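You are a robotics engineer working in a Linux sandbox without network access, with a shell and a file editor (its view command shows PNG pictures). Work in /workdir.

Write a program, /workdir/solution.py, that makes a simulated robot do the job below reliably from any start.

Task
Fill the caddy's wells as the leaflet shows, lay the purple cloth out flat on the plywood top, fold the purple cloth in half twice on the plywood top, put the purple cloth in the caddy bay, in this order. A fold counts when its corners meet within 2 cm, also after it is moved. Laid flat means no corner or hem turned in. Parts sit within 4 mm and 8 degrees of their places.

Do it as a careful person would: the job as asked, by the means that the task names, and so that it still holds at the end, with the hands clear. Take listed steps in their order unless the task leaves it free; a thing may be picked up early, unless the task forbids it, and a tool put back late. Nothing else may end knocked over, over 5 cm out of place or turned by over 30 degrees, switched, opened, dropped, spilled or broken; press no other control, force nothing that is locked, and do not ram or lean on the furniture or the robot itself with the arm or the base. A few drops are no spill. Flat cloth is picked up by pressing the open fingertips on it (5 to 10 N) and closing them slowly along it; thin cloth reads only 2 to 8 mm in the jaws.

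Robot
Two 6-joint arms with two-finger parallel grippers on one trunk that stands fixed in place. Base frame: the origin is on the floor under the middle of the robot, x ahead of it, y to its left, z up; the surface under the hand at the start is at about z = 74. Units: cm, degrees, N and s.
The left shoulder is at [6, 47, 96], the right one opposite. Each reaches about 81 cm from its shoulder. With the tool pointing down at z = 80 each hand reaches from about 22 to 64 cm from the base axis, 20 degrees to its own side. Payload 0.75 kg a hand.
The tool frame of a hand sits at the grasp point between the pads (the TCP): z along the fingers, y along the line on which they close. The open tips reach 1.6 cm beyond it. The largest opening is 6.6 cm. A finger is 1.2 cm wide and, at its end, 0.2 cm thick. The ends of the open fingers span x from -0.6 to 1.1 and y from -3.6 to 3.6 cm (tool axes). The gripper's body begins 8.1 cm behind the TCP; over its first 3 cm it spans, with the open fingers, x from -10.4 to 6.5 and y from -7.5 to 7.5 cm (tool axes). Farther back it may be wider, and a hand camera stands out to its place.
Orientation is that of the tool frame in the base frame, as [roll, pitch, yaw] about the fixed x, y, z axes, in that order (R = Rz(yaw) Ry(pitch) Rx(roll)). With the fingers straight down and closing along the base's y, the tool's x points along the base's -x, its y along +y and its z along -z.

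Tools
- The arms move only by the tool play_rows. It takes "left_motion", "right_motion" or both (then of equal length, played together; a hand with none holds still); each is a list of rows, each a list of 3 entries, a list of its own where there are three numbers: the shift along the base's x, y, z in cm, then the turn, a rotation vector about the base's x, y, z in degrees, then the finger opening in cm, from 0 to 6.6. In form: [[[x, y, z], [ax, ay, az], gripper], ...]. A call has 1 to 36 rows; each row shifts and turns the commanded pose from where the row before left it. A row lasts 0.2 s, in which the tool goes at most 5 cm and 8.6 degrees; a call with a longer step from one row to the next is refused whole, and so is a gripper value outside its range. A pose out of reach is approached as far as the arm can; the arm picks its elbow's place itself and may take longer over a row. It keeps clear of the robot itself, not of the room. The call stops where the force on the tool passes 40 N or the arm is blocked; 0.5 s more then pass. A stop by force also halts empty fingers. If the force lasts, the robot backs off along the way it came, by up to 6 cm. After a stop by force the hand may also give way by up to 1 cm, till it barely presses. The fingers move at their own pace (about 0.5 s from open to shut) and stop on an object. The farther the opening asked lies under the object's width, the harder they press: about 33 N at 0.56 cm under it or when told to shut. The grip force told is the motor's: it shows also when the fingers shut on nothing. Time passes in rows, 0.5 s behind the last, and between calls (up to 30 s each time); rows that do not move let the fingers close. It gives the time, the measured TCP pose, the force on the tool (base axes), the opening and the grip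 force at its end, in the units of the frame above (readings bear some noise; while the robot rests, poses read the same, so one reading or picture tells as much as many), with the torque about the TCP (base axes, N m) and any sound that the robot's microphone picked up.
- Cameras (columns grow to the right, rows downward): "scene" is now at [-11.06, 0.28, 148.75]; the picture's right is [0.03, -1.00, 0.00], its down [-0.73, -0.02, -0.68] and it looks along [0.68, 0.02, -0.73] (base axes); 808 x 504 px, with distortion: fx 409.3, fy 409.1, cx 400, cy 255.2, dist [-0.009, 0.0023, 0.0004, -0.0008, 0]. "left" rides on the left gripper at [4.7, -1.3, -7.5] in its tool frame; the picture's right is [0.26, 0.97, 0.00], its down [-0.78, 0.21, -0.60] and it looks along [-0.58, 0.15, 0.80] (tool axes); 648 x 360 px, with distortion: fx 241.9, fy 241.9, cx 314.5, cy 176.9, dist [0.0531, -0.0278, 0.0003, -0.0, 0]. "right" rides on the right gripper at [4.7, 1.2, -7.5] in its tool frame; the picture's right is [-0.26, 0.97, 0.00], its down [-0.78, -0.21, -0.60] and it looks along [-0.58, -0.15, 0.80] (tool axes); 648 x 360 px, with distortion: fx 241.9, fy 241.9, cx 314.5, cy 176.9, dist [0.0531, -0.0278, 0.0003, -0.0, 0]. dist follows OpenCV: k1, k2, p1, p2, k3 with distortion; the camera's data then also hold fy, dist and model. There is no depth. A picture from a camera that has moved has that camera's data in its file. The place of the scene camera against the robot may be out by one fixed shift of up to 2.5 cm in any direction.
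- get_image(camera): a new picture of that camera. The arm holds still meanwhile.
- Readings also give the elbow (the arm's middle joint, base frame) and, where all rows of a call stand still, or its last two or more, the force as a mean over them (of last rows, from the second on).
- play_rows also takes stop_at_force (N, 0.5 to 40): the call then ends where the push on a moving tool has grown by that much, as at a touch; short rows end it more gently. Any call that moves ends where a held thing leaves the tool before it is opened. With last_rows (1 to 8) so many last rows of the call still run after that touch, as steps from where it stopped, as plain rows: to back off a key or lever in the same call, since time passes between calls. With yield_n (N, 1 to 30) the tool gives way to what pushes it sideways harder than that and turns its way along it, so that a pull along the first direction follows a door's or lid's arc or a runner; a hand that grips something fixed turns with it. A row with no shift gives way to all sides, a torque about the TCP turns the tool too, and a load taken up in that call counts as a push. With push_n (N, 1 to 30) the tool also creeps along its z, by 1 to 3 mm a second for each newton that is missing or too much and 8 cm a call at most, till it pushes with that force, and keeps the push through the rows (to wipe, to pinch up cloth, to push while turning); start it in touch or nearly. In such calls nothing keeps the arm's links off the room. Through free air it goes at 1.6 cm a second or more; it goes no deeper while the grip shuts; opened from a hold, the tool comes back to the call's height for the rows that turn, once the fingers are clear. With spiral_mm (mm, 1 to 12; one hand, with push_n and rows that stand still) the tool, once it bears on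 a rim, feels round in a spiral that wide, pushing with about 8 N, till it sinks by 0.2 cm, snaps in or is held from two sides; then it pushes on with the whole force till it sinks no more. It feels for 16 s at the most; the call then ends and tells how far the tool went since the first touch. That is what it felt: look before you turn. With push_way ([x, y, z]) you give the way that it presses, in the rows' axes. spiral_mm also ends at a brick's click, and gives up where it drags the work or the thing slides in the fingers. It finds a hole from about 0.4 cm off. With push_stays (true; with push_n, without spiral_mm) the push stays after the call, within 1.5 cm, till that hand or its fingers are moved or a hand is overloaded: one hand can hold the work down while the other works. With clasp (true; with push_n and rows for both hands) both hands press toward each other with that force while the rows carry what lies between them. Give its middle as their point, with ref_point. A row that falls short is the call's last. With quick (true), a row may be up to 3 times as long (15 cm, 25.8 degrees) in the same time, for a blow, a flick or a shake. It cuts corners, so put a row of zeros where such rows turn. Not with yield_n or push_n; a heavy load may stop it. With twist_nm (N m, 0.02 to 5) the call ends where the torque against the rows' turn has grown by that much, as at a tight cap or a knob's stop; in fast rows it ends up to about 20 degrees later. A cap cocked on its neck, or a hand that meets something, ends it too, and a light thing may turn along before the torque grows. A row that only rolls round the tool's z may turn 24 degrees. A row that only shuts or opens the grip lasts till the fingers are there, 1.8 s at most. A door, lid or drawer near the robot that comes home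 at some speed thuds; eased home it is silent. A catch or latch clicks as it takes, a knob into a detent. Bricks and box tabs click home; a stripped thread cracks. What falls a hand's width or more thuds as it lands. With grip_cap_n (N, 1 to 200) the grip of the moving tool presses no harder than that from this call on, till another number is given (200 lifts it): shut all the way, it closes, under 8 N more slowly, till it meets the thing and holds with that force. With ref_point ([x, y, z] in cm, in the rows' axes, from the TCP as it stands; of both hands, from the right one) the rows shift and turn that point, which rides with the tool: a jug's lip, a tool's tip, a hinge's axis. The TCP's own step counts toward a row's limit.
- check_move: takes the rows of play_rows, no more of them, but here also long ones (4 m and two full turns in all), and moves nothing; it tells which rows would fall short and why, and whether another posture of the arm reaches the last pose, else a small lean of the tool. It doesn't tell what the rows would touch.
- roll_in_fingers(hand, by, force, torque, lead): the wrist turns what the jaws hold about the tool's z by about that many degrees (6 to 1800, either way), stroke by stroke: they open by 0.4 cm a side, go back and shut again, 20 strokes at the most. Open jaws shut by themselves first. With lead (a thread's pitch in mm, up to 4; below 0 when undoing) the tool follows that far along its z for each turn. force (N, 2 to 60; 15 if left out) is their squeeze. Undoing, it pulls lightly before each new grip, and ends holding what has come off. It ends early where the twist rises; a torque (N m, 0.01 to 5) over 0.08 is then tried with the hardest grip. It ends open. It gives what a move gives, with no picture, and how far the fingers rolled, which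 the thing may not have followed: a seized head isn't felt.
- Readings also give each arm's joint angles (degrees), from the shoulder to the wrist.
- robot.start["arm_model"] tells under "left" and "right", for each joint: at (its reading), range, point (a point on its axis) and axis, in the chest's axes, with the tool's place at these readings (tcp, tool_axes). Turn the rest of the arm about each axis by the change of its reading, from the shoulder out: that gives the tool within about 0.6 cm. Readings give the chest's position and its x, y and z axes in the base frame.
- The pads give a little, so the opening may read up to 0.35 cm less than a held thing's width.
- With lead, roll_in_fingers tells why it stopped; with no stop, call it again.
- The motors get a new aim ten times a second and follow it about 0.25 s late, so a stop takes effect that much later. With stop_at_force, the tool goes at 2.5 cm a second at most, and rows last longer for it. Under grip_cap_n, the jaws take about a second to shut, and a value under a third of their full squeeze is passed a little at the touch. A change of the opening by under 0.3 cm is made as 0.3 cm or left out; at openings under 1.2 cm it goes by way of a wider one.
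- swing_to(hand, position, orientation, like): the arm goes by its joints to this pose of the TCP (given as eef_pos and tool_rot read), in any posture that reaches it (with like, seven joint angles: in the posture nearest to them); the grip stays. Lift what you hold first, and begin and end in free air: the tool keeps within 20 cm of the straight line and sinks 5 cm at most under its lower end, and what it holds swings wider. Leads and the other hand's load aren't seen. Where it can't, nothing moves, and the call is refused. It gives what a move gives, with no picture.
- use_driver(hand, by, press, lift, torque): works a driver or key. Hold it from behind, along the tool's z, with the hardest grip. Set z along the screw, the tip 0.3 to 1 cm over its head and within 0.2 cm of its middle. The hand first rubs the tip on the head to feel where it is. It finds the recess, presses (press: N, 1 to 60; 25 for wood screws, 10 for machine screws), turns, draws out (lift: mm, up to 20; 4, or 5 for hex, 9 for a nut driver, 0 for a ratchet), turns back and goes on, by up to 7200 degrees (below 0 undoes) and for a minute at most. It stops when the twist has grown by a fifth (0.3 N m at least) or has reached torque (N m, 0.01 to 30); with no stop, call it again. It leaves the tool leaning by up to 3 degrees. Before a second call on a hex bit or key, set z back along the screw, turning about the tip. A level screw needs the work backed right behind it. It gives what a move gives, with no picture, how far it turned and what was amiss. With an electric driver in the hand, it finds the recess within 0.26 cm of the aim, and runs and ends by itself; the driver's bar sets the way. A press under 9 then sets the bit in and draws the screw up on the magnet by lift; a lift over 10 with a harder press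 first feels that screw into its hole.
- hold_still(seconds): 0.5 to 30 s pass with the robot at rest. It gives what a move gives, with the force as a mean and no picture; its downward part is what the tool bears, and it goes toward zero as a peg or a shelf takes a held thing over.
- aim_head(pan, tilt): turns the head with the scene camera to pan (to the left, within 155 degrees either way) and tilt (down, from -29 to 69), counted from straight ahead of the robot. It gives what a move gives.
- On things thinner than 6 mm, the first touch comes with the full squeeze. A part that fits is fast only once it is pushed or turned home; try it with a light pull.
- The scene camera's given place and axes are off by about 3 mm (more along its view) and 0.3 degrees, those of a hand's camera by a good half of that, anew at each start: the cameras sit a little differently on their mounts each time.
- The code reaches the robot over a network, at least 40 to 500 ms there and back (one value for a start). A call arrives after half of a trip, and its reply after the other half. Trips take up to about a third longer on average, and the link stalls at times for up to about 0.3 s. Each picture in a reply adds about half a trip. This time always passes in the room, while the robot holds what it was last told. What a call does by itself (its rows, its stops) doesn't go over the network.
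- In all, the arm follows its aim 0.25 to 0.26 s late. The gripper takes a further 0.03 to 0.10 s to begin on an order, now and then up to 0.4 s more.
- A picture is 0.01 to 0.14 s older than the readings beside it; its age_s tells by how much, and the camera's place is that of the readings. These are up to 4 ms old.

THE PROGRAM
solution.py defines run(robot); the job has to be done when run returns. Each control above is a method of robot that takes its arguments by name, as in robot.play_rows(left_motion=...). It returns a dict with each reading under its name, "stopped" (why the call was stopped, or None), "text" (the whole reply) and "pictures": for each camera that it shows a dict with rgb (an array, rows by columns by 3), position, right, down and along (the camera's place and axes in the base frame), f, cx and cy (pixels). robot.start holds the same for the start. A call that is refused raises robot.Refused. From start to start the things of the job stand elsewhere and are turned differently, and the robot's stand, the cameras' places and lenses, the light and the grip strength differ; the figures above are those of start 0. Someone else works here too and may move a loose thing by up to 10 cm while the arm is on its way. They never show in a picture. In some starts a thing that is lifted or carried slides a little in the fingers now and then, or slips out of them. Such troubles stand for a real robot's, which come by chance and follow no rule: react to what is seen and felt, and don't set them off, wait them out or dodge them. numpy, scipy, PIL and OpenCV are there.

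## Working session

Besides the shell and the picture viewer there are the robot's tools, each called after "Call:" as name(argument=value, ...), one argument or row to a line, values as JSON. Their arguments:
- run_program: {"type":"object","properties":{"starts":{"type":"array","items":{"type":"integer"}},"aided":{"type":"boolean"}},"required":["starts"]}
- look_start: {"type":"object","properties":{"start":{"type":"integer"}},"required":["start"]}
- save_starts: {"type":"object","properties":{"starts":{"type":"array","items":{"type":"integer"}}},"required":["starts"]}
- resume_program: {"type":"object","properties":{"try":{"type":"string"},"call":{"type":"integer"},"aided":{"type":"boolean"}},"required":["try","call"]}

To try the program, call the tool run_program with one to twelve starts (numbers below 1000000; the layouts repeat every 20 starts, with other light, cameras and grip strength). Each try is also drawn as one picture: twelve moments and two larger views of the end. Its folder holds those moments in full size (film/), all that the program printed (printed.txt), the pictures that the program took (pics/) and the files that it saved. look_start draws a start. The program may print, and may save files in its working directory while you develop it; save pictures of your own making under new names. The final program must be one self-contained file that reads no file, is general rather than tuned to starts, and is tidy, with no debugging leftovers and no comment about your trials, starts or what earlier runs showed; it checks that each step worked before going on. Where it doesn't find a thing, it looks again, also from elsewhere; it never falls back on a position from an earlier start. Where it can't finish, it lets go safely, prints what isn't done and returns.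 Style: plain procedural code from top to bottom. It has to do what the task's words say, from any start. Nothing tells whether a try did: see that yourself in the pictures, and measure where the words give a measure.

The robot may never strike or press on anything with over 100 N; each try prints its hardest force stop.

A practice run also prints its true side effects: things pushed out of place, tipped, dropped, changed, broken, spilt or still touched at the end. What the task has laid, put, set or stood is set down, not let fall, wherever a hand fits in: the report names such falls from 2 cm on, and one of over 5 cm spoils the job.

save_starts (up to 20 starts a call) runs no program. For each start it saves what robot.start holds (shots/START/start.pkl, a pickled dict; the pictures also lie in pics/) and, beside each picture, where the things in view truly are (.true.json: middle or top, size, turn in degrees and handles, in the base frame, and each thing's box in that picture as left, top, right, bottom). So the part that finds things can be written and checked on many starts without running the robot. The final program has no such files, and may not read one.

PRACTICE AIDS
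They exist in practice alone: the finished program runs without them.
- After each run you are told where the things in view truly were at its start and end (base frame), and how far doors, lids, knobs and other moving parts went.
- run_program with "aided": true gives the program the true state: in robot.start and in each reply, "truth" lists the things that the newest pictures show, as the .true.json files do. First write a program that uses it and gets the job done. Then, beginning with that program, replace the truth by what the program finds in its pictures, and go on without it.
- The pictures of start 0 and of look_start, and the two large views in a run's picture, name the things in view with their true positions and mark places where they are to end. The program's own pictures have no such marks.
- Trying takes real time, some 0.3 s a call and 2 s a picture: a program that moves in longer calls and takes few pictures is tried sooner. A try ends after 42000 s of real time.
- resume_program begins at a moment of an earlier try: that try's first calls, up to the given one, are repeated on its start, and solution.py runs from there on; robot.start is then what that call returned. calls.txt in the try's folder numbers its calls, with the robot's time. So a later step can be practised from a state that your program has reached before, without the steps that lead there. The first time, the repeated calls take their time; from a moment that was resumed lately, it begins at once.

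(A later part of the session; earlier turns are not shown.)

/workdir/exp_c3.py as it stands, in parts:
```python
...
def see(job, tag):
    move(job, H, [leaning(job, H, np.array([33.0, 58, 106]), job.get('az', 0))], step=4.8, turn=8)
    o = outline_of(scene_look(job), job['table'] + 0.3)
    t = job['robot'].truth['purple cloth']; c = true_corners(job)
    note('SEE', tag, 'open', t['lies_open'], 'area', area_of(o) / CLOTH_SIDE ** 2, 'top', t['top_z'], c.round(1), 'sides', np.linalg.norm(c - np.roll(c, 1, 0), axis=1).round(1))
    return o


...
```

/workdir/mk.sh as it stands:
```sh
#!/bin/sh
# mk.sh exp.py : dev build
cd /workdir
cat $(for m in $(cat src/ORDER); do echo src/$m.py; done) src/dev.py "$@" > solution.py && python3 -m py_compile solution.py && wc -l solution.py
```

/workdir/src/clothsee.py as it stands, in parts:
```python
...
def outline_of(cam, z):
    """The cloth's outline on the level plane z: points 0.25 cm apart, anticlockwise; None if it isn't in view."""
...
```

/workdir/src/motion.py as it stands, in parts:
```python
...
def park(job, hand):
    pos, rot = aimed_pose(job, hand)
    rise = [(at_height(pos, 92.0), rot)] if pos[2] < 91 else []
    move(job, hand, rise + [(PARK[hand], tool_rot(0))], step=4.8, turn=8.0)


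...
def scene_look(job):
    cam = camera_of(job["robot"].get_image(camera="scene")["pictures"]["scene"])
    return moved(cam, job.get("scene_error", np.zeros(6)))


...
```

View /workdir/start0/pics/000_scene.png

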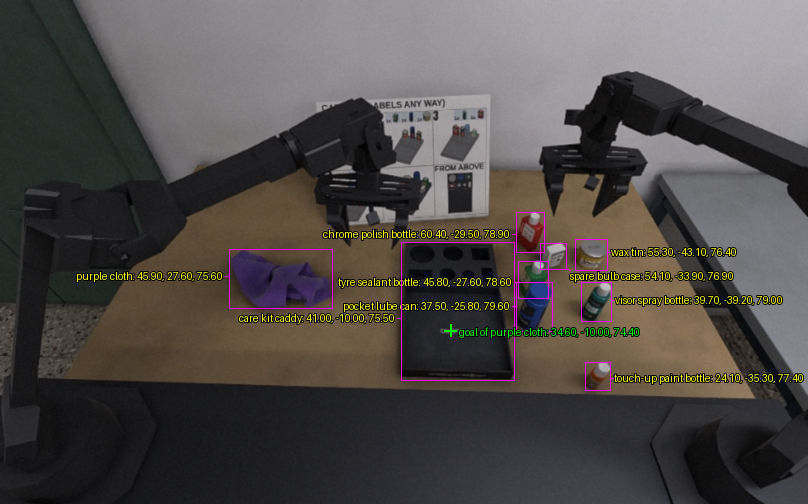

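```bash
cd /workdir && python3 - <<'E'
s=open('exp_c3.py').read()
s=s.replace("""    o = outline_of(scene_look(job), job['table'] + 0.3)
    t = job""","""    o = outline_of(scene_look(job), job['table'] + 0.3)
    if o is None:
        park(job, H); o = outline_of(scene_look(job), job['table'] + 0.3)
    t = job""")
open('exp_c3.py','w').write(s)
E
./mk.sh exp_c3.py
```

```text
1232 solution.py
```

Call:
run_program(
  starts=[0,1,2,3,4,5,6,7,8,9,10,11],
  aided=true,
)

```text
start 0: the program ran to its end; ended at 181 s after 83 calls; force stops 0; side effects: none; picture: runs/008_start0/film.png
truly, at the start (base frame, cm): wax tin middle [55.3, -43.1, 76.4], turned 98.0 degrees; pocket lube can middle [37.5, -25.8, 79.6], turned -174.0 degrees; tyre sealant bottle middle [45.8, -27.6, 78.6], turned 15.0 degrees; chrome polish bottle middle [60.4, -29.5, 78.9], turned -147.0 degrees; visor spray bottle middle [39.7, -39.2, 79.0], turned 44.0 degrees; touch-up paint bottle middle [24.1, -35.3, 77.4], turned 37.0 degrees; spare bulb case middle [54.1, -33.9, 76.9], turned -157.0 degrees; purple cloth middle [45.9, 27.6, 75.6], its own corners [[41.9, 27.5, 74.1], [43.1, 16.3, 74.1], [39.7, 25.5, 74.1], [56.3, 39.9, 74.6]], 29% lying open; plywood top top [56.0, 0.0, 74.0], turned -90.0 degrees; caddy bay top [34.6, -10.0, 74.4], turned -90.0 degrees; care kit caddy middle [41.0, -10.0, 75.5], turned -90.0 degrees
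truly, at the end (base frame, cm): wax tin middle [55.3, -43.1, 76.4], turned 98.0 degrees; pocket lube can middle [37.5, -25.8, 79.6], turned -174.0 degrees; tyre sealant bottle middle [45.8, -27.6, 78.6], turned 15.0 degrees; chrome polish bottle middle [60.4, -29.5, 78.9], turned -147.0 degrees; visor spray bottle middle [39.7, -39.2, 79.0], turned 44.0 degrees; touch-up paint bottle middle [24.1, -35.3, 77.4], turned 37.0 degrees; spare bulb case middle [54.1, -33.9, 76.9], turned -157.0 degrees; purple cloth middle [48.3, 36.9, 74.9], its own corners [[49.7, 39.3, 74.1], [32.2, 49.6, 74.1], [55.9, 37.0, 74.1], [57.8, 25.9, 74.1]], 48% lying open; plywood top top [56.0, 0.0, 74.0], turned -90.0 degrees; caddy bay top [34.6, -10.0, 74.4], turned -90.0 degrees

start 1: the program ran to its end; ended at 173 s after 79 calls; force stops 0; side effects: none; picture: runs/008_start1/film.png
truly, at the start (base frame, cm): wax tin middle [49.6, -29.5, 76.4], turned -86.0 degrees; pocket lube can middle [69.6, -33.7, 79.6], turned -148.0 degrees; tyre sealant bottle middle [36.4, -26.4, 78.6], turned -109.0 degrees; chrome polish bottle middle [53.6, -41.4, 78.9], turned -84.0 degrees; visor spray bottle middle [41.5, -46.8, 79.0], turned -127.0 degrees; touch-up paint bottle middle [40.9, -34.1, 77.4], turned -115.0 degrees; spare bulb case middle [65.3, -26.2, 76.9], turned -170.0 degrees; purple cloth middle [45.6, 29.3, 76.3], its own corners [[40.9, 27.5, 74.1], [48.2, 20.4, 74.1], [40.1, 25.0, 78.2], [50.5, 41.7, 74.3]], 21% lying open; plywood top top [66.0, 0.0, 74.0], turned -90.0 degrees; caddy bay top [44.6, -10.0, 74.4], turned -90.0 degrees
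truly, at the end (base frame, cm): wax tin middle [49.6, -29.5, 76.4], turned -86.0 degrees; pocket lube can middle [69.6, -33.7, 79.6], turned -148.0 degrees; tyre sealant bottle middle [36.4, -26.4, 78.6], turned -109.0 degrees; chrome polish bottle middle [53.6, -41.4, 78.9], turned -84.0 degrees; visor spray bottle middle [41.5, -46.8, 79.0], turned -127.0 degrees; touch-up paint bottle middle [40.9, -34.1, 77.4], turned -115.0 degrees; spare bulb case middle [65.3, -26.2, 76.9], turned -170.0 degrees; purple cloth middle [54.5, 37.4, 75.0], its own corners [[47.1, 31.6, 74.3], [38.8, 44.1, 74.1], [61.5, 34.8, 74.1], [68.2, 24.6, 74.1]], 49% lying open; plywood top top [66.0, 0.0, 74.0], turned -90.0 degrees; caddy bay top [44.6, -10.0, 74.4], turned -90.0 degrees

start 2: the program ran to its end; ended at 177 s after 85 calls; force stops 0; side effects: none; picture: runs/008_start2/film.png
truly, at the start (base frame, cm): wax tin middle [60.1, -22.1, 76.4], turned 41.0 degrees; pocket lube can middle [63.3, -10.5, 79.6], turned -146.0 degrees; tyre sealant bottle middle [37.9, -22.1, 78.6], turned 34.0 degrees; chrome polish bottle middle [51.4, -28.2, 78.9], turned 168.0 degrees; visor spray bottle middle [44.4, -35.3, 79.0], turned 24.0 degrees; touch-up paint bottle middle [33.4, -30.0, 77.4], turned -111.0 degrees; spare bulb case middle [28.4, -26.4, 76.9], turned 8.0 degrees; purple cloth middle [45.5, 37.0, 76.0], its own corners [[40.5, 36.5, 74.1], [46.9, 29.7, 74.1], [47.5, 31.3, 77.4], [48.8, 49.8, 74.1]], 23% lying open; plywood top top [56.0, 10.0, 74.0], turned -90.0 degrees; caddy bay top [34.6, 0.0, 74.4], turned -90.0 degrees; care kit caddy middle [41.0, 0.0, 75.5], turned -90.0 degrees
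truly, at the end (base frame, cm): wax tin middle [60.1, -22.1, 76.4], turned 41.0 degrees; pocket lube can middle [63.3, -10.5, 79.6], turned -146.0 degrees; tyre sealant bottle middle [37.9, -22.1, 78.6], turned 34.0 degrees; chrome polish bottle middle [51.4, -28.2, 78.9], turned 168.0 degrees; visor spray bottle middle [44.4, -35.3, 79.0], turned 24.0 degrees; touch-up paint bottle middle [33.4, -30.0, 77.4], turned -111.0 degrees; spare bulb case middle [28.4, -26.4, 76.9], turned 8.0 degrees; purple cloth middle [56.4, 44.3, 74.7], its own corners [[66.3, 46.4, 74.1], [66.4, 29.5, 74.1], [58.5, 50.0, 74.1], [40.8, 49.9, 76.0]], 51% lying open; plywood top top [56.0, 10.0, 74.0], turned -90.0 degrees; caddy bay top [34.6, 0.0, 74.4], turned -90.0 degrees

start 3: the program ran to its end; ended at 159 s after 81 calls; force stops 0; side effects: none; picture: runs/008_start3/film.png
truly, at the start (base frame, cm): wax tin middle [57.4, -27.3, 76.4], turned 2.0 degrees; pocket lube can middle [41.8, -40.7, 79.6], turned 141.0 degrees; tyre sealant bottle middle [28.7, -23.2, 78.6], turned -77.0 degrees; chrome polish bottle middle [49.5, -27.8, 78.9], turned -168.0 degrees; visor spray bottle middle [26.0, -30.8, 79.0], turned -125.0 degrees; touch-up paint bottle middle [44.4, -20.7, 77.4], turned -94.0 degrees; spare bulb case middle [27.0, -37.5, 76.9], turned 156.0 degrees; purple cloth middle [39.1, 26.7, 76.2], its own corners [[34.0, 25.8, 74.1], [38.4, 16.9, 74.1], [33.3, 25.3, 77.5], [47.1, 34.4, 74.1]], 20% lying open; plywood top top [51.0, 5.0, 74.0], turned -90.0 degrees; caddy bay top [29.6, -5.0, 74.4], turned -90.0 degrees; care kit caddy middle [36.0, -5.0, 75.5], turned -90.0 degrees; leaflet middle [70.7, 2.0, 87.3], turned -83.0 degrees
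truly, at the end (base frame, cm): wax tin middle [57.4, -27.3, 76.4], turned 2.0 degrees; pocket lube can middle [41.8, -40.7, 79.6], turned 141.0 degrees; tyre sealant bottle middle [28.7, -23.2, 78.6], turned -77.0 degrees; chrome polish bottle middle [49.5, -27.8, 78.9], turned -168.0 degrees; visor spray bottle middle [26.0, -30.8, 79.0], turned -125.0 degrees; touch-up paint bottle middle [44.4, -20.7, 77.4], turned -94.0 degrees; spare bulb case middle [27.0, -37.5, 76.9], turned 156.0 degrees; purple cloth middle [48.0, 43.5, 75.0], its own corners [[55.2, 42.0, 74.3], [33.1, 53.9, 74.1], [50.8, 41.5, 74.1], [59.0, 34.3, 74.1]], 49% lying open; plywood top top [51.0, 5.0, 74.0], turned -90.0 degrees; caddy bay top [29.6, -5.0, 74.4], turned -90.0 degrees

start 4: the program ran to its end; ended at 179 s after 79 calls; force stops 0; side effects: none; picture: runs/008_start4/film.png
truly, at the start (base frame, cm): wax tin middle [48.7, -23.3, 76.4], turned -123.0 degrees; pocket lube can middle [60.2, -28.7, 79.6], turned -139.0 degrees; tyre sealant bottle middle [34.4, -42.9, 78.6], turned -73.0 degrees; chrome polish bottle middle [41.8, -32.4, 78.9], turned 102.0 degrees; visor spray bottle middle [36.8, -23.8, 79.0], turned 19.0 degrees; touch-up paint bottle middle [60.8, -21.6, 77.4], turned 4.0 degrees; spare bulb case middle [42.4, -41.9, 76.9], turned 158.0 degrees; purple cloth middle [45.1, 33.6, 75.9], its own corners [[40.6, 33.2, 74.1], [46.2, 25.1, 74.1], [39.3, 28.9, 77.4], [52.1, 44.9, 74.1]], 22% lying open; plywood top top [61.0, 5.0, 74.0], turned -90.0 degrees; caddy bay top [39.6, -5.0, 74.4], turned -90.0 degrees; care kit caddy middle [46.0, -5.0, 75.5], turned -90.0 degrees
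truly, at the end (base frame, cm): wax tin middle [48.7, -23.3, 76.4], turned -123.0 degrees; pocket lube can middle [60.2, -28.7, 79.6], turned -139.0 degrees; tyre sealant bottle middle [34.4, -42.9, 78.6], turned -73.0 degrees; chrome polish bottle middle [41.8, -32.4, 78.9], turned 102.0 degrees; visor spray bottle middle [36.8, -23.8, 79.0], turned 19.0 degrees; touch-up paint bottle middle [60.8, -21.6, 77.4], turned 4.0 degrees; spare bulb case middle [42.4, -41.9, 76.9], turned 158.0 degrees; purple cloth middle [35.8, 25.3, 74.7], its own corners [[34.1, 18.1, 74.1], [44.0, 11.1, 75.1], [43.9, 30.6, 74.1], [27.9, 43.2, 74.1]], 66% lying open; plywood top top [61.0, 5.0, 74.0], turned -90.0 degrees; caddy bay top [39.6, -5.0, 74.4], turned -90.0 degrees

start 5: the program ran to its end; ended at 248 s after 117 calls; force stops 0; side effects: none; picture: runs/008_start5/film.png
truly, at the start (base frame, cm): wax tin middle [28.1, -33.2, 76.4], turned -1.0 degrees; pocket lube can middle [34.9, -23.2, 79.6], turned -101.0 degrees; tyre sealant bottle middle [59.2, -11.7, 78.6], turned -112.0 degrees; chrome polish bottle middle [25.5, -23.9, 78.9], turned 4.0 degrees; visor spray bottle middle [49.7, -35.4, 79.0], turned -97.0 degrees; touch-up paint bottle middle [43.9, -26.3, 77.4], turned -35.0 degrees; spare bulb case middle [29.7, -47.8, 76.9], turned -41.0 degrees; purple cloth middle [37.9, 32.3, 75.9], its own corners [[33.6, 32.7, 74.1], [38.8, 24.6, 74.1], [31.8, 29.0, 77.5], [44.4, 43.9, 74.1]], 21% lying open; plywood top top [51.0, 5.0, 74.0], turned -90.0 degrees; caddy bay top [29.6, -5.0, 74.4], turned -90.0 degrees; care kit caddy middle [36.0, -5.0, 75.5], turned -90.0 degrees
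truly, at the end (base frame, cm): wax tin middle [28.1, -33.2, 76.4], turned -1.0 degrees; pocket lube can middle [34.9, -23.2, 79.6], turned -101.0 degrees; tyre sealant bottle middle [59.2, -11.7, 78.6], turned -112.0 degrees; chrome polish bottle middle [25.5, -23.9, 78.9], turned 4.0 degrees; visor spray bottle middle [49.7, -35.4, 79.0], turned -97.0 degrees; touch-up paint bottle middle [43.9, -26.3, 77.4], turned -35.0 degrees; spare bulb case middle [29.7, -47.8, 76.9], turned -41.0 degrees; purple cloth middle [50.4, 51.8, 74.9], its own corners [[54.8, 62.5, 74.6], [38.6, 57.2, 74.1], [58.8, 49.5, 75.3], [51.3, 45.6, 74.7]], 31% lying open; plywood top top [51.0, 5.0, 74.0], turned -90.0 degrees; caddy bay top [29.6, -5.0, 74.4], turned -90.0 degrees

start 6: the program ran to its end; ended at 155 s after 85 calls; force stops 0; side effects: none; picture: runs/008_start6/film.png
truly, at the start (base frame, cm): wax tin middle [41.9, -43.8, 76.4], turned 94.0 degrees; pocket lube can middle [32.0, -47.8, 79.6], turned 12.0 degrees; tyre sealant bottle middle [34.4, -38.2, 78.6], turned -178.0 degrees; chrome polish bottle middle [50.7, -43.6, 78.9], turned 71.0 degrees; visor spray bottle middle [65.9, -35.0, 79.0], turned 144.0 degrees; touch-up paint bottle middle [44.1, -53.9, 77.4], turned 45.0 degrees; spare bulb case middle [50.7, -36.0, 76.9], turned 78.0 degrees; purple cloth middle [42.4, 11.0, 76.1], its own corners [[38.2, 8.9, 74.1], [45.3, 1.6, 74.1], [37.3, 6.4, 77.3], [50.3, 18.9, 74.1]], 21% lying open; plywood top top [61.0, -10.0, 74.0], turned -90.0 degrees; caddy bay top [39.6, -20.0, 74.4], turned -90.0 degrees; care kit caddy middle [46.0, -20.0, 75.5], turned -90.0 degrees
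truly, at the end (base frame, cm): wax tin middle [41.9, -43.8, 76.4], turned 94.0 degrees; pocket lube can middle [32.0, -47.8, 79.6], turned 12.0 degrees; tyre sealant bottle middle [34.4, -38.2, 78.6], turned -178.0 degrees; chrome polish bottle middle [50.7, -43.6, 78.9], turned 71.0 degrees; visor spray bottle middle [65.9, -35.0, 79.0], turned 144.0 degrees; touch-up paint bottle middle [44.1, -53.9, 77.4], turned 45.0 degrees; spare bulb case middle [50.7, -36.0, 76.9], turned 78.0 degrees; purple cloth middle [60.9, 42.2, 74.5], its own corners [[75.9, 47.8, 75.1], [47.7, 54.1, 74.2], [61.6, 54.4, 74.1], [71.6, 31.7, 74.1]], 53% lying open; plywood top top [61.0, -10.0, 74.0], turned -90.0 degrees; caddy bay top [39.6, -20.0, 74.4], turned -90.0 degrees

start 7: the program ran to its end; ended at 128 s after 77 calls; force stops 1, the hardest at 41 N; side effects: none; picture: runs/008_start7/film.png
truly, at the start (base frame, cm): wax tin middle [64.3, -21.4, 76.4], turned -116.0 degrees; pocket lube can middle [44.5, -26.2, 79.6], turned 109.0 degrees; tyre sealant bottle middle [23.4, -43.3, 78.6], turned 64.0 degrees; chrome polish bottle middle [44.2, -39.4, 78.9], turned -116.0 degrees; visor spray bottle middle [35.0, -20.8, 79.0], turned -67.0 degrees; touch-up paint bottle middle [36.5, -29.7, 77.4], turned 4.0 degrees; spare bulb case middle [23.0, -28.9, 76.9], turned -113.0 degrees; purple cloth middle [36.8, 22.0, 76.5], its own corners [[32.2, 20.3, 74.1], [37.4, 11.9, 74.1], [31.1, 18.4, 77.7], [40.7, 33.4, 74.1]], 20% lying open; plywood top top [51.0, 5.0, 74.0], turned -90.0 degrees; caddy bay top [29.6, -5.0, 74.4], turned -90.0 degrees; care kit caddy middle [36.0, -5.0, 75.5], turned -90.0 degrees; leaflet middle [68.5, 5.8, 87.3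], turned -94.0 degrees
truly, at the end (base frame, cm): wax tin middle [64.3, -21.4, 76.4], turned -116.0 degrees; pocket lube can middle [44.5, -26.2, 79.6], turned 109.0 degrees; tyre sealant bottle middle [23.4, -43.3, 78.6], turned 64.0 degrees; chrome polish bottle middle [44.2, -39.4, 78.9], turned -116.0 degrees; visor spray bottle middle [35.0, -20.8, 79.0], turned -67.0 degrees; touch-up paint bottle middle [36.5, -29.7, 77.4], turned 4.0 degrees; spare bulb case middle [23.0, -28.9, 76.9], turned -113.0 degrees; purple cloth middle [53.0, 41.1, 74.7], its own corners [[37.1, 55.5, 74.1], [52.9, 35.0, 74.1], [67.0, 27.7, 74.1], [62.0, 44.5, 74.1]], 46% lying open; plywood top top [51.0, 5.0, 74.0], turned -90.0 degrees; caddy bay top [29.6, -5.0, 74.4], turned -90.0 degrees

start 8: the program ran to its end; ended at 144 s after 75 calls; force stops 0; side effects: none; picture: runs/008_start8/film.png
truly, at the start (base frame, cm): wax tin middle [39.9, -30.1, 76.4], turned -152.0 degrees; pocket lube can middle [73.6, -28.4, 79.6], turned -55.0 degrees; tyre sealant bottle middle [58.9, -24.6, 78.6], turned -64.0 degrees; chrome polish bottle middle [48.8, -26.7, 78.9], turned 54.0 degrees; visor spray bottle middle [40.3, -21.2, 79.0], turned -109.0 degrees; touch-up paint bottle middle [72.2, -20.5, 77.4], turned 179.0 degrees; spare bulb case middle [48.1, -43.5, 76.9], turned 43.0 degrees; purple cloth middle [52.5, 27.5, 76.3], its own corners [[48.2, 27.2, 74.1], [55.1, 20.8, 74.1], [49.6, 23.5, 80.8], [50.2, 41.1, 74.1]], 21% lying open; plywood top top [61.0, 5.0, 74.0], turned -90.0 degrees; caddy bay top [39.6, -5.0, 74.4], turned -90.0 degrees; care kit caddy middle [46.0, -5.0, 75.5], turned -90.0 degrees
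truly, at the end (base frame, cm): wax tin middle [39.9, -30.1, 76.4], turned -152.0 degrees; pocket lube can middle [73.6, -28.4, 79.6], turned -55.0 degrees; tyre sealant bottle middle [58.9, -24.6, 78.6], turned -64.0 degrees; chrome polish bottle middle [48.8, -26.7, 78.9], turned 54.0 degrees; visor spray bottle middle [40.3, -21.2, 79.0], turned -109.0 degrees; touch-up paint bottle middle [72.2, -20.5, 77.4], turned 179.0 degrees; spare bulb case middle [48.1, -43.5, 76.9], turned 43.0 degrees; purple cloth middle [48.6, 42.0, 75.0], its own corners [[55.4, 35.2, 74.1], [55.2, 26.7, 74.8], [49.2, 42.8, 74.1], [35.6, 52.5, 74.1]], 43% lying open; plywood top top [61.0, 5.0, 74.0], turned -90.0 degrees; caddy bay top [39.6, -5.0, 74.4], turned -90.0 degrees

start 9: the program ran to its end; ended at 143 s after 77 calls; force stops 0; side effects: none; picture: runs/008_start9/film.png
truly, at the start (base frame, cm): wax tin middle [53.9, -26.1, 76.4], turned -19.0 degrees; pocket lube can middle [64.7, -21.3, 79.6], turned 82.0 degrees; tyre sealant bottle middle [43.3, -37.3, 78.6], turned -103.0 degrees; chrome polish bottle middle [33.3, -38.2, 78.9], turned 72.0 degrees; visor spray bottle middle [58.5, -33.6, 79.0], turned -166.0 degrees; touch-up paint bottle middle [44.8, -22.2, 77.4], turned 95.0 degrees; spare bulb case middle [33.8, -28.1, 76.9], turned -171.0 degrees; purple cloth middle [46.6, 23.2, 75.9], its own corners [[42.3, 23.7, 74.1], [46.7, 16.7, 74.1], [42.5, 20.7, 74.8], [56.2, 34.4, 75.0]], 21% lying open; plywood top top [61.0, 5.0, 74.0], turned -90.0 degrees; caddy bay top [39.6, -5.0, 74.4], turned -90.0 degrees; care kit caddy middle [46.0, -5.0, 75.5], turned -90.0 degrees
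truly, at the end (base frame, cm): wax tin middle [53.9, -26.1, 76.4], turned -19.0 degrees; pocket lube can middle [64.7, -21.3, 79.6], turned 82.0 degrees; tyre sealant bottle middle [43.3, -37.3, 78.6], turned -103.0 degrees; chrome polish bottle middle [33.3, -38.2, 78.9], turned 72.0 degrees; visor spray bottle middle [58.5, -33.6, 79.0], turned -166.0 degrees; touch-up paint bottle middle [44.8, -22.2, 77.4], turned 95.0 degrees; spare bulb case middle [33.8, -28.1, 76.9], turned -171.0 degrees; purple cloth middle [49.3, 43.1, 75.1], its own corners [[46.2, 50.8, 74.1], [37.4, 42.7, 74.2], [36.1, 37.0, 74.3], [64.6, 32.4, 74.1]], 44% lying open; plywood top top [61.0, 5.0, 74.0], turned -90.0 degrees; caddy bay top [39.6, -5.0, 74.4], turned -90.0 degrees

start 10: the program ran to its end; ended at 140 s after 75 calls; force stops 0; side effects: none; picture: runs/008_start10/film.png
truly, at the start (base frame, cm): wax tin middle [40.5, -29.7, 76.4], turned -179.0 degrees; pocket lube can middle [53.0, -30.2, 79.6], turned -27.0 degrees; tyre sealant bottle middle [44.7, -42.1, 78.6], turned 19.0 degrees; chrome polish bottle middle [61.8, -24.2, 78.9], turned -173.0 degrees; visor spray bottle middle [68.2, -35.7, 79.0], turned 31.0 degrees; touch-up paint bottle middle [60.0, -36.5, 77.4], turned -35.0 degrees; spare bulb case middle [30.3, -37.4, 76.9], turned -26.0 degrees; purple cloth middle [47.3, 30.5, 75.6], its own corners [[41.7, 30.1, 74.1], [48.6, 22.5, 74.1], [53.1, 21.9, 74.1], [53.0, 43.5, 74.3]], 29% lying open; plywood top top [61.0, 0.0, 74.0], turned -90.0 degrees; caddy bay top [39.6, -10.0, 74.4], turned -90.0 degrees; care kit caddy middle [46.0, -10.0, 75.5], turned -90.0 degrees
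truly, at the end (base frame, cm): wax tin middle [40.5, -29.7, 76.4], turned -179.0 degrees; pocket lube can middle [53.0, -30.2, 79.6], turned -27.0 degrees; tyre sealant bottle middle [44.7, -42.1, 78.6], turned 19.0 degrees; chrome polish bottle middle [61.8, -24.2, 78.9], turned -173.0 degrees; visor spray bottle middle [68.2, -35.7, 79.0], turned 31.0 degrees; touch-up paint bottle middle [60.0, -36.5, 77.4], turned -35.0 degrees; spare bulb case middle [30.3, -37.4, 76.9], turned -26.0 degrees; purple cloth middle [46.4, 42.6, 74.9], its own corners [[51.7, 41.8, 74.1], [38.5, 45.7, 74.1], [50.5, 37.7, 74.1], [61.6, 32.6, 74.3]], 49% lying open; plywood top top [61.0, 0.0, 74.0], turned -90.0 degrees; caddy bay top [39.6, -10.0, 74.4], turned -90.0 degrees

start 11: the program ran to its end; ended at 185 s after 84 calls; force stops 0; side effects: none; picture: runs/008_start11/film.png
truly, at the start (base frame, cm): wax tin middle [44.6, -42.6, 76.4], turned 159.0 degrees; pocket lube can middle [58.5, -22.7, 79.6], turned 136.0 degrees; tyre sealant bottle middle [36.4, -25.2, 78.6], turned -156.0 degrees; chrome polish bottle middle [62.5, -32.9, 78.9], turned -101.0 degrees; visor spray bottle middle [46.1, -26.4, 79.0], turned 90.0 degrees; touch-up paint bottle middle [49.5, -20.0, 77.4], turned 116.0 degrees; spare bulb case middle [50.8, -32.9, 76.9], turned 134.0 degrees; purple cloth middle [46.6, 36.1, 76.4], its own corners [[42.0, 35.8, 74.1], [47.1, 29.5, 74.1], [40.1, 33.8, 74.1], [45.8, 48.7, 74.1]], 20% lying open; plywood top top [61.0, 5.0, 74.0], turned -90.0 degrees; caddy bay top [39.6, -5.0, 74.4], turned -90.0 degrees; care kit caddy middle [46.0, -5.0, 75.5], turned -90.0 degrees
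truly, at the end (base frame, cm): wax tin middle [44.6, -42.6, 76.4], turned 159.0 degrees; pocket lube can middle [58.5, -22.7, 79.6], turned 136.0 degrees; tyre sealant bottle middle [36.4, -25.2, 78.6], turned -156.0 degrees; chrome polish bottle middle [62.5, -32.9, 78.9], turned -101.0 degrees; visor spray bottle middle [46.1, -26.4, 79.0], turned 90.0 degrees; touch-up paint bottle middle [49.5, -20.0, 77.4], turned 116.0 degrees; spare bulb case middle [50.8, -32.9, 76.9], turned 134.0 degrees; purple cloth middle [51.7, 42.9, 74.7], its own corners [[35.1, 55.8, 76.1], [48.7, 32.2, 74.5], [69.5, 36.3, 74.1], [61.3, 46.6, 74.7]], 45% lying open; plywood top top [61.0, 5.0, 74.0], turned -90.0 degrees; caddy bay top [39.6, -5.0, 74.4], turned -90.0 degrees
```

```bash
cd /workdir && cat sc.py && for s in 0 1 4; do echo == $s; grep -v "sighting\|closer\|caddy" runs/008_start$s/log.txt | cut -c1-200; done
```

```text
# sc.py cols size dirs : all scene pictures from the 2nd on, cropped to the work area
from dev0 import *
cols,size=int(sys.argv[1]),int(sys.argv[2]);out=[]
for d in sys.argv[3:]:
    sl='1:'
    if ':' in d: d,sl=d.split(':',1)
    P=eval('P[%s]'%sl,dict(P=[(i,r) for i,r in enumerate(recs('runs/'+d,False)) if 'scene' in r['reply']['pictures']][1:]))
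    for i,r in P:
        cam=camera_of(getrgb(r['reply']['pictures']['scene']));t=cloth_of(r)
        c=project(cam,np.array([44,25,80.]));s=size/(cam['f'][0]*0.72)
        M=np.array([[s,0,size/2-s*c[0]],[0,s,size*.42-s*c[1]]])
        im=cv2.warpAffine(cam['rgb'],M,(size,int(size*.8)),flags=cv2.INTER_AREA)
        im=np.clip(im*(150/max(np.percentile(im.mean(2),70),1)),0,255).astype(np.uint8)
        if t:
            for j,u in enumerate(project(cam,np.array(t['own_corners']))): cv2.circle(im,tuple((M@np.r_[u,1]).astype(int).tolist()),2,(0,255,0),1)
        cv2.putText(im,'%s c%d %s'%(d.split('start')[1],i,t['lies_open'] if t else ''),(3,12),0,0.42,(255,255,0),1);out.append(im)
    while len(out)%cols: out.append(out[0]*0)
grid(out,cols)
== 0
[17 24 87] SEE start open 0.29 area 0.3 top 78.7 [[42.2, 28.4, 74.1], [43.4, 17.2, 74.1], [40.0, 26.4, 74.1], [56.6, 40.8, 74.6]] sides [19.0, 11.3, 9.8, 22.0]
[17 24 87] state support 18.42 long 28.16 gaps [(21.6, [75.0, 22.0]), (5.1, [34.0, 31.0])]
[22 37 194] pinch [54.45, 40.09] pressed [-0.24, 0.3, 0.32] opening 0.0 dt 7.9 to corner 2.62
[25 40 219] SEE 0 open 0.29 area 0.3 top 78.6 [[42.2, 28.4, 74.1], [43.4, 17.1, 74.1], [40.0, 26.4, 74.1], [56.7, 40.5, 74.3]] sides [18.9, 11.4, 9.9, 21.9]
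[25 40 219] state support 17.58 long 27.66 gaps [(21.5, [75.0, 25.0]), (5.6, [34.0, 30.0])]
[30 54 342] pinch [54.35, 40.01] pressed [-0.08, -0.02, 0.22] opening 0.0 dt 8.4 to corner 2.78
[33 57 363] SEE 1 open 0.29 area 0.3 top 78.6 [[42.2, 28.4, 74.1], [43.4, 17.1, 74.1], [40.0, 26.5, 74.1], [56.8, 39.8, 74.3]] sides [18.5, 11.4, 10.0, 21.4]
[33 57 363] state support 17.91 long 27.8 gaps [(21.2, [75.0, 24.0]), (5.7, [34.0, 30.0])]
[38 70 430] pinch [52.21, 40.63] pressed [-0.17, -0.04, 0.27] opening 0.21 dt 3.1 to corner 5.3
[38 70 430] lay 145 8.0 [36.07, 49.68]
[39 77 493] carried 0.19
[43 82 515] SEE 2 open 0.42 area 0.43 top 77.4 [[53.0, 34.5, 74.1], [63.7, 31.9, 74.1], [47.5, 42.8, 74.1], [38.0, 49.1, 74.1]] sides [20.9, 11.0, 19.5, 11.4]
[43 82 516] state support 24.94 long 34.46 gaps [(17.1, [65.0, 60.0]), (8.3, [34.0, 33.0])]
[48 102 608] pinch [62.0, 33.37] pressed [-0.26, -0.22, 0.18] opening 0.0 dt 8.1 to corner 2.8
[51 106 629] SEE 3 open 0.42 area 0.43 top 77.3 [[53.1, 34.5, 74.1], [64.0, 31.3, 74.1], [47.7, 42.7, 74.1], [38.1, 49.1, 74.1]] sides [20.9, 11.4, 19.9, 11.5]
[51 106 629] state support 25.81 long 34.73 gaps [(17.3, [66.0, 59.0]), (7.9, [34.0, 33.0])]
[56 115 680] pinch [61.99, 32.86] pressed [-0.14, 0.2, 0.16] opening 0.19 dt 3.8 to corner 2.93
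[56 115 680] lay 145 45.25 [36.07, 49.68]
[58 125 801] carried 0.16
[62 130 836] SEE 4 open 0.47 area 0.48 top 77.4 [[50.0, 40.2, 74.1], [32.0, 50.8, 74.1], [56.0, 38.5, 74.1], [57.8, 27.2, 74.1]] sides [15.2, 20.9, 27.0, 11.4]
[62 130 836] state support 30.08 long 37.3 gaps [(19.6, [28.0, 22.0]), (3.3, [61.0, 48.0])]
[67 139 914] STOPPED ['left'] stopped in row 3 (left hand): the held thing left the tool; the commanded pose is now the measured one [(array([57. , 25.5, 75.9]), array([10.8, -5.7,  3. ]))]
[67 139 914] pinch [56.67, 26.25] pressed [0.0, -0.04, 0.28] opening 0.77 dt 2.7 to corner 0.62
[67 139 914] lay 145 43.75 [36.07, 49.68]
[69 150 964] carried 0.0
[73 155 990] SEE 5 open 0.48 area 0.49 top 77.1 [[50.0, 40.2, 74.1], [32.4, 50.7, 74.1], [56.2, 38.0, 74.1], [57.8, 26.0, 74.1]] sides [16.2, 20.5, 27.0, 12.1]
[73 155 990] state support 32.21 long 37.45 gaps [(19.6, [28.0, 22.0]), (3.5, [62.0, 47.0])]
[73 155 990] gap [28.11, 22.46] mirror [60.14, 45.68] true [56.19, 38.03, 74.1]
[75 160 1008] drag [56.54, 25.47] way -39.14 need 10.11 room 0.0 tip [87.83866334002042]
[78 170 1181] pinch [56.54, 25.47] pressed [0.41, -0.2, 0.32] opening 0.67 dt 8.1 to corner 0.76
[79 171 1208] carried 0.14
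[83 181 1296] SEE 6 open 0.48 area 0.49 top 77.0 [[50.0, 40.2, 74.1], [32.5, 50.5, 74.1], [56.2, 37.9, 74.1], [58.1, 26.8, 74.1]] sides [15.7, 20.3, 26.8, 11.3]
== 1
[17 23 75] SEE start open 0.21 area 0.21 top 80.2 [[40.6, 28.2, 74.1], [47.9, 21.1, 74.1], [39.8, 25.7, 78.2], [50.2, 42.4, 74.3]] sides [17.1, 10.2, 10.2, 20.1]
[17 23 75] state support 13.77 long 21.98 gaps [(21.2, [72.0, 22.0])]
[22 30 133] pinch [50.82, 36.72] pressed [-0.19, 0.35, 0.11] opening 0.21 dt 3.1 to corner 5.06
[22 30 133] lay 145 21.95 [39.4, 49.43]
[24 40 252] carried 0.17
[28 45 289] SEE 0 open 0.41 area 0.43 top 78.1 [[62.0, 36.0, 75.3], [62.4, 27.9, 74.1], [57.9, 42.5, 74.1], [35.6, 45.3, 74.1]] sides [28.0, 8.2, 15.3, 22.5]
[28 45 289] state support 30.13 long 32.43 gaps [(21.1, [30.0, 25.0]), (2.5, [37.0, 53.0]), (2.0, [65.0, 45.0])]
[33 54 344] pinch [60.41, 29.78] pressed [-0.26, -0.03, 0.04] opening 0.17 dt 3.2 to corner 3.19
[33 54 344] lay 145 24.47 [39.4, 49.43]
[35 65 446] carried 0.17
[39 70 465] SEE 1 open 0.49 area 0.52 top 77.4 [[42.2, 36.8, 74.3], [38.4, 48.6, 74.1], [60.4, 35.7, 74.1], [62.1, 23.8, 74.1]] sides [23.8, 12.4, 25.5, 12.0]
[39 70 465] state support 29.44 long 34.67 gaps [(15.7, [31.0, 24.0]), (1.8, [68.0, 42.0]), (1.2, [41.0, 52.0])]
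[44 85 529] pinch [61.16, 26.35] pressed [-0.21, 0.03, 0.0] opening 0.0 dt 7.9 to corner 3.08
[47 91 552] SEE 2 open 0.49 area 0.52 top 77.3 [[43.1, 35.4, 74.3], [38.3, 48.1, 74.1], [60.6, 35.4, 74.1], [63.5, 24.2, 74.1]] sides [23.3, 13.6, 25.7, 11.6]
[47 91 552] state support 26.28 long 35.05 gaps [(15.7, [32.0, 23.0]), (2.1, [69.0, 43.0]), (1.0, [41.0, 51.0])]
[52 104 633] pinch [62.44, 26.87] pressed [-0.23, -0.05, 0.09] opening 0.0 dt 8.0 to corner 3.16
[55 108 652] SEE 3 open 0.49 area 0.52 top 77.4 [[43.8, 34.8, 74.3], [38.4, 47.6, 74.1], [60.7, 35.5, 74.1], [64.9, 24.9, 74.1]] sides [23.3, 13.9, 25.4, 11.4]
[55 108 652] state support 23.36 long 35.13 gaps [(15.3, [33.0, 23.0]), (2.3, [69.0, 41.0]), (1.3, [41.0, 51.0])]
[60 123 754] pinch [63.66, 27.37] pressed [-0.31, -0.1, -0.06] opening 0.0 dt 7.8 to corner 3.26
[63 129 779] SEE 4 open 0.49 area 0.52 top 77.4 [[44.8, 33.7, 74.3], [38.5, 46.6, 74.1], [60.8, 35.5, 74.1], [66.4, 25.3, 74.1]] sides [23.2, 14.4, 24.9, 11.6]
[63 129 779] state support 22.99 long 35.34 gaps [(15.0, [38.0, 20.0]), (4.8, [67.0, 49.0]), (1.2, [38.0, 49.0])]
[68 148 938] pinch [64.96, 27.71] pressed [-0.3, 0.51, 0.13] opening 0.0 dt 8.0 to corner 3.82
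[71 152 967] SEE 5 open 0.49 area 0.51 top 77.4 [[46.4, 32.7, 74.3], [38.5, 45.3, 74.1], [61.1, 35.5, 74.1], [67.3, 25.3, 74.1]] sides [22.2, 14.9, 24.6, 11.9]
[71 152 967] state support 22.99 long 35.31 gaps [(15.0, [39.0, 19.0]), (4.9, [67.0, 49.0]), (1.5, [38.0, 48.0])]
[76 167 1105] pinch [65.69, 27.64] pressed [-0.15, -0.0, -0.08] opening 0.0 dt 8.0 to corner 3.32
[79 173 1135] SEE 6 open 0.49 area 0.51 top 77.5 [[46.8, 32.3, 74.3], [38.5, 44.8, 74.1], [61.2, 35.5, 74.1], [67.9, 25.3, 74.1]] sides [22.2, 15.0, 24.5, 12.2]
== 4
[17 27 85] SEE start open 0.22 area 0.21 top 78.8 [[40.4, 32.6, 74.1], [46.0, 24.5, 74.1], [39.1, 28.3, 77.4], [51.9, 44.3, 74.1]] sides [16.4, 9.8, 8.5, 20.8]
[17 27 85] state support 16.88 long 21.33 gaps [(22.4, [77.0, 42.0]), (2.2, [39.0, 28.0])]
[22 41 212] pinch [46.29, 25.39] pressed [0.03, 0.14, 0.41] opening 0.66 dt 8.4 to corner 0.4
[22 41 212] lay -35 2.87 [63.93, 33.65]
[23 48 286] carried 0.31
[27 55 317] SEE 0 open 0.42 area 0.48 top 77.5 [[41.7, 37.3, 74.1], [61.1, 33.4, 74.1], [51.9, 36.2, 74.1], [41.0, 60.2, 74.4]] sides [22.9, 19.8, 9.6, 26.4]
[27 55 318] state support 22.92 long 35.96 gaps [(19.4, [73.0, 60.0]), (2.8, [38.0, 39.0]), (2.0, [45.0, 37.0])]
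[32 68 398] pinch [43.21, 59.08] pressed [-0.5, -0.19, 0.37] opening 0.0 dt 8.4 to corner 2.32
[35 72 413] SEE 1 open 0.42 area 0.47 top 77.2 [[41.2, 37.7, 74.1], [61.1, 33.4, 74.1], [51.8, 36.2, 74.1], [41.7, 60.9, 74.5]] sides [23.2, 20.4, 9.7, 26.7]
[35 72 413] state support 25.78 long 35.93 gaps [(19.5, [73.0, 60.0]), (2.6, [38.0, 39.0]), (2.0, [45.0, 37.0])]
[40 80 446] pinch [43.93, 59.79] pressed [-0.25, -0.14, 0.38] opening 0.21 dt 3.2 to corner 0.84
[40 80 446] lay 145 2.53 [36.07, 53.15]
[41 87 494] carried 0.19
[45 92 526] SEE 2 open 0.47 area 0.52 top 77.8 [[51.3, 43.0, 74.1], [64.8, 33.6, 75.6], [51.0, 38.4, 74.1], [34.9, 55.1, 74.8]] sides [20.4, 16.5, 14.7, 23.2]
[45 92 526] state support 23.81 long 37.27 gaps [(13.1, [62.0, 63.0])]
[50 110 619] pinch [63.01, 35.36] pressed [-0.12, 0.0, 0.23] opening 0.0 dt 8.5 to corner 2.21
[53 116 647] SEE 3 open 0.48 area 0.52 top 77.8 [[51.5, 42.9, 74.1], [65.5, 33.4, 75.0], [51.2, 38.3, 74.1], [34.8, 54.9, 74.8]] sides [20.6, 16.9, 15.1, 23.3]
[53 116 647] state support 24.25 long 37.57 gaps [(13.5, [66.0, 62.0]), (10.5, [37.0, 32.0])]
[58 130 748] pinch [64.1, 34.9] pressed [-0.19, 0.18, 0.2] opening 0.0 dt 8.4 to corner 2.33
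[61 134 771] SEE 4 open 0.47 area 0.53 top 77.8 [[51.9, 42.7, 74.1], [66.2, 33.4, 75.1], [51.6, 38.0, 74.1], [35.1, 54.3, 74.8]] sides [20.4, 17.1, 15.3, 23.2]
[61 134 771] state support 22.09 long 37.75 gaps [(13.5, [66.0, 62.0]), (10.6, [37.0, 32.0]), (1.0, [67.0, 32.0])]
[66 149 915] pinch [64.83, 34.94] pressed [-0.12, 0.09, 0.17] opening 0.0 dt 8.9 to corner 2.58
[69 153 947] SEE 5 open 0.49 area 0.53 top 77.6 [[52.0, 42.7, 74.1], [67.3, 33.3, 75.1], [51.9, 37.9, 74.1], [35.1, 54.1, 74.8]] sides [20.4, 18.0, 16.1, 23.3]
[69 153 947] state support 24.91 long 38.58 gaps [(14.0, [66.0, 62.0]), (10.1, [39.0, 31.0])]
[69 153 947] gap [65.64, 62.21] mirror [58.86, 34.69] true [51.89, 37.9, 74.1]
[71 157 965] drag [51.34, 34.82] way -136.88 need 37.04 room 30.0 tip [129.90331938222903]
[74 168 1140] pinch [51.34, 34.82] pressed [-0.04, -0.11, 0.4] opening 0.65 dt 8.5 to corner 3.04
[75 171 1200] carried 0.2
[79 178 1266] SEE 6 open 0.66 area 0.67 top 78.6 [[33.9, 17.5, 74.1], [43.8, 10.5, 75.1], [43.7, 30.0, 74.1], [27.7, 42.6, 74.1]] sides [25.9, 12.2, 19.5, 20.4]
```

```bash
cd /workdir && python3 sc.py 8 240 008_start0:1: 008_start1:1: 008_start2:1: 008_start3:1: 008_start4:1: 008_start6:1: 2>&1 | tail -3
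```

```text
(no output)
```

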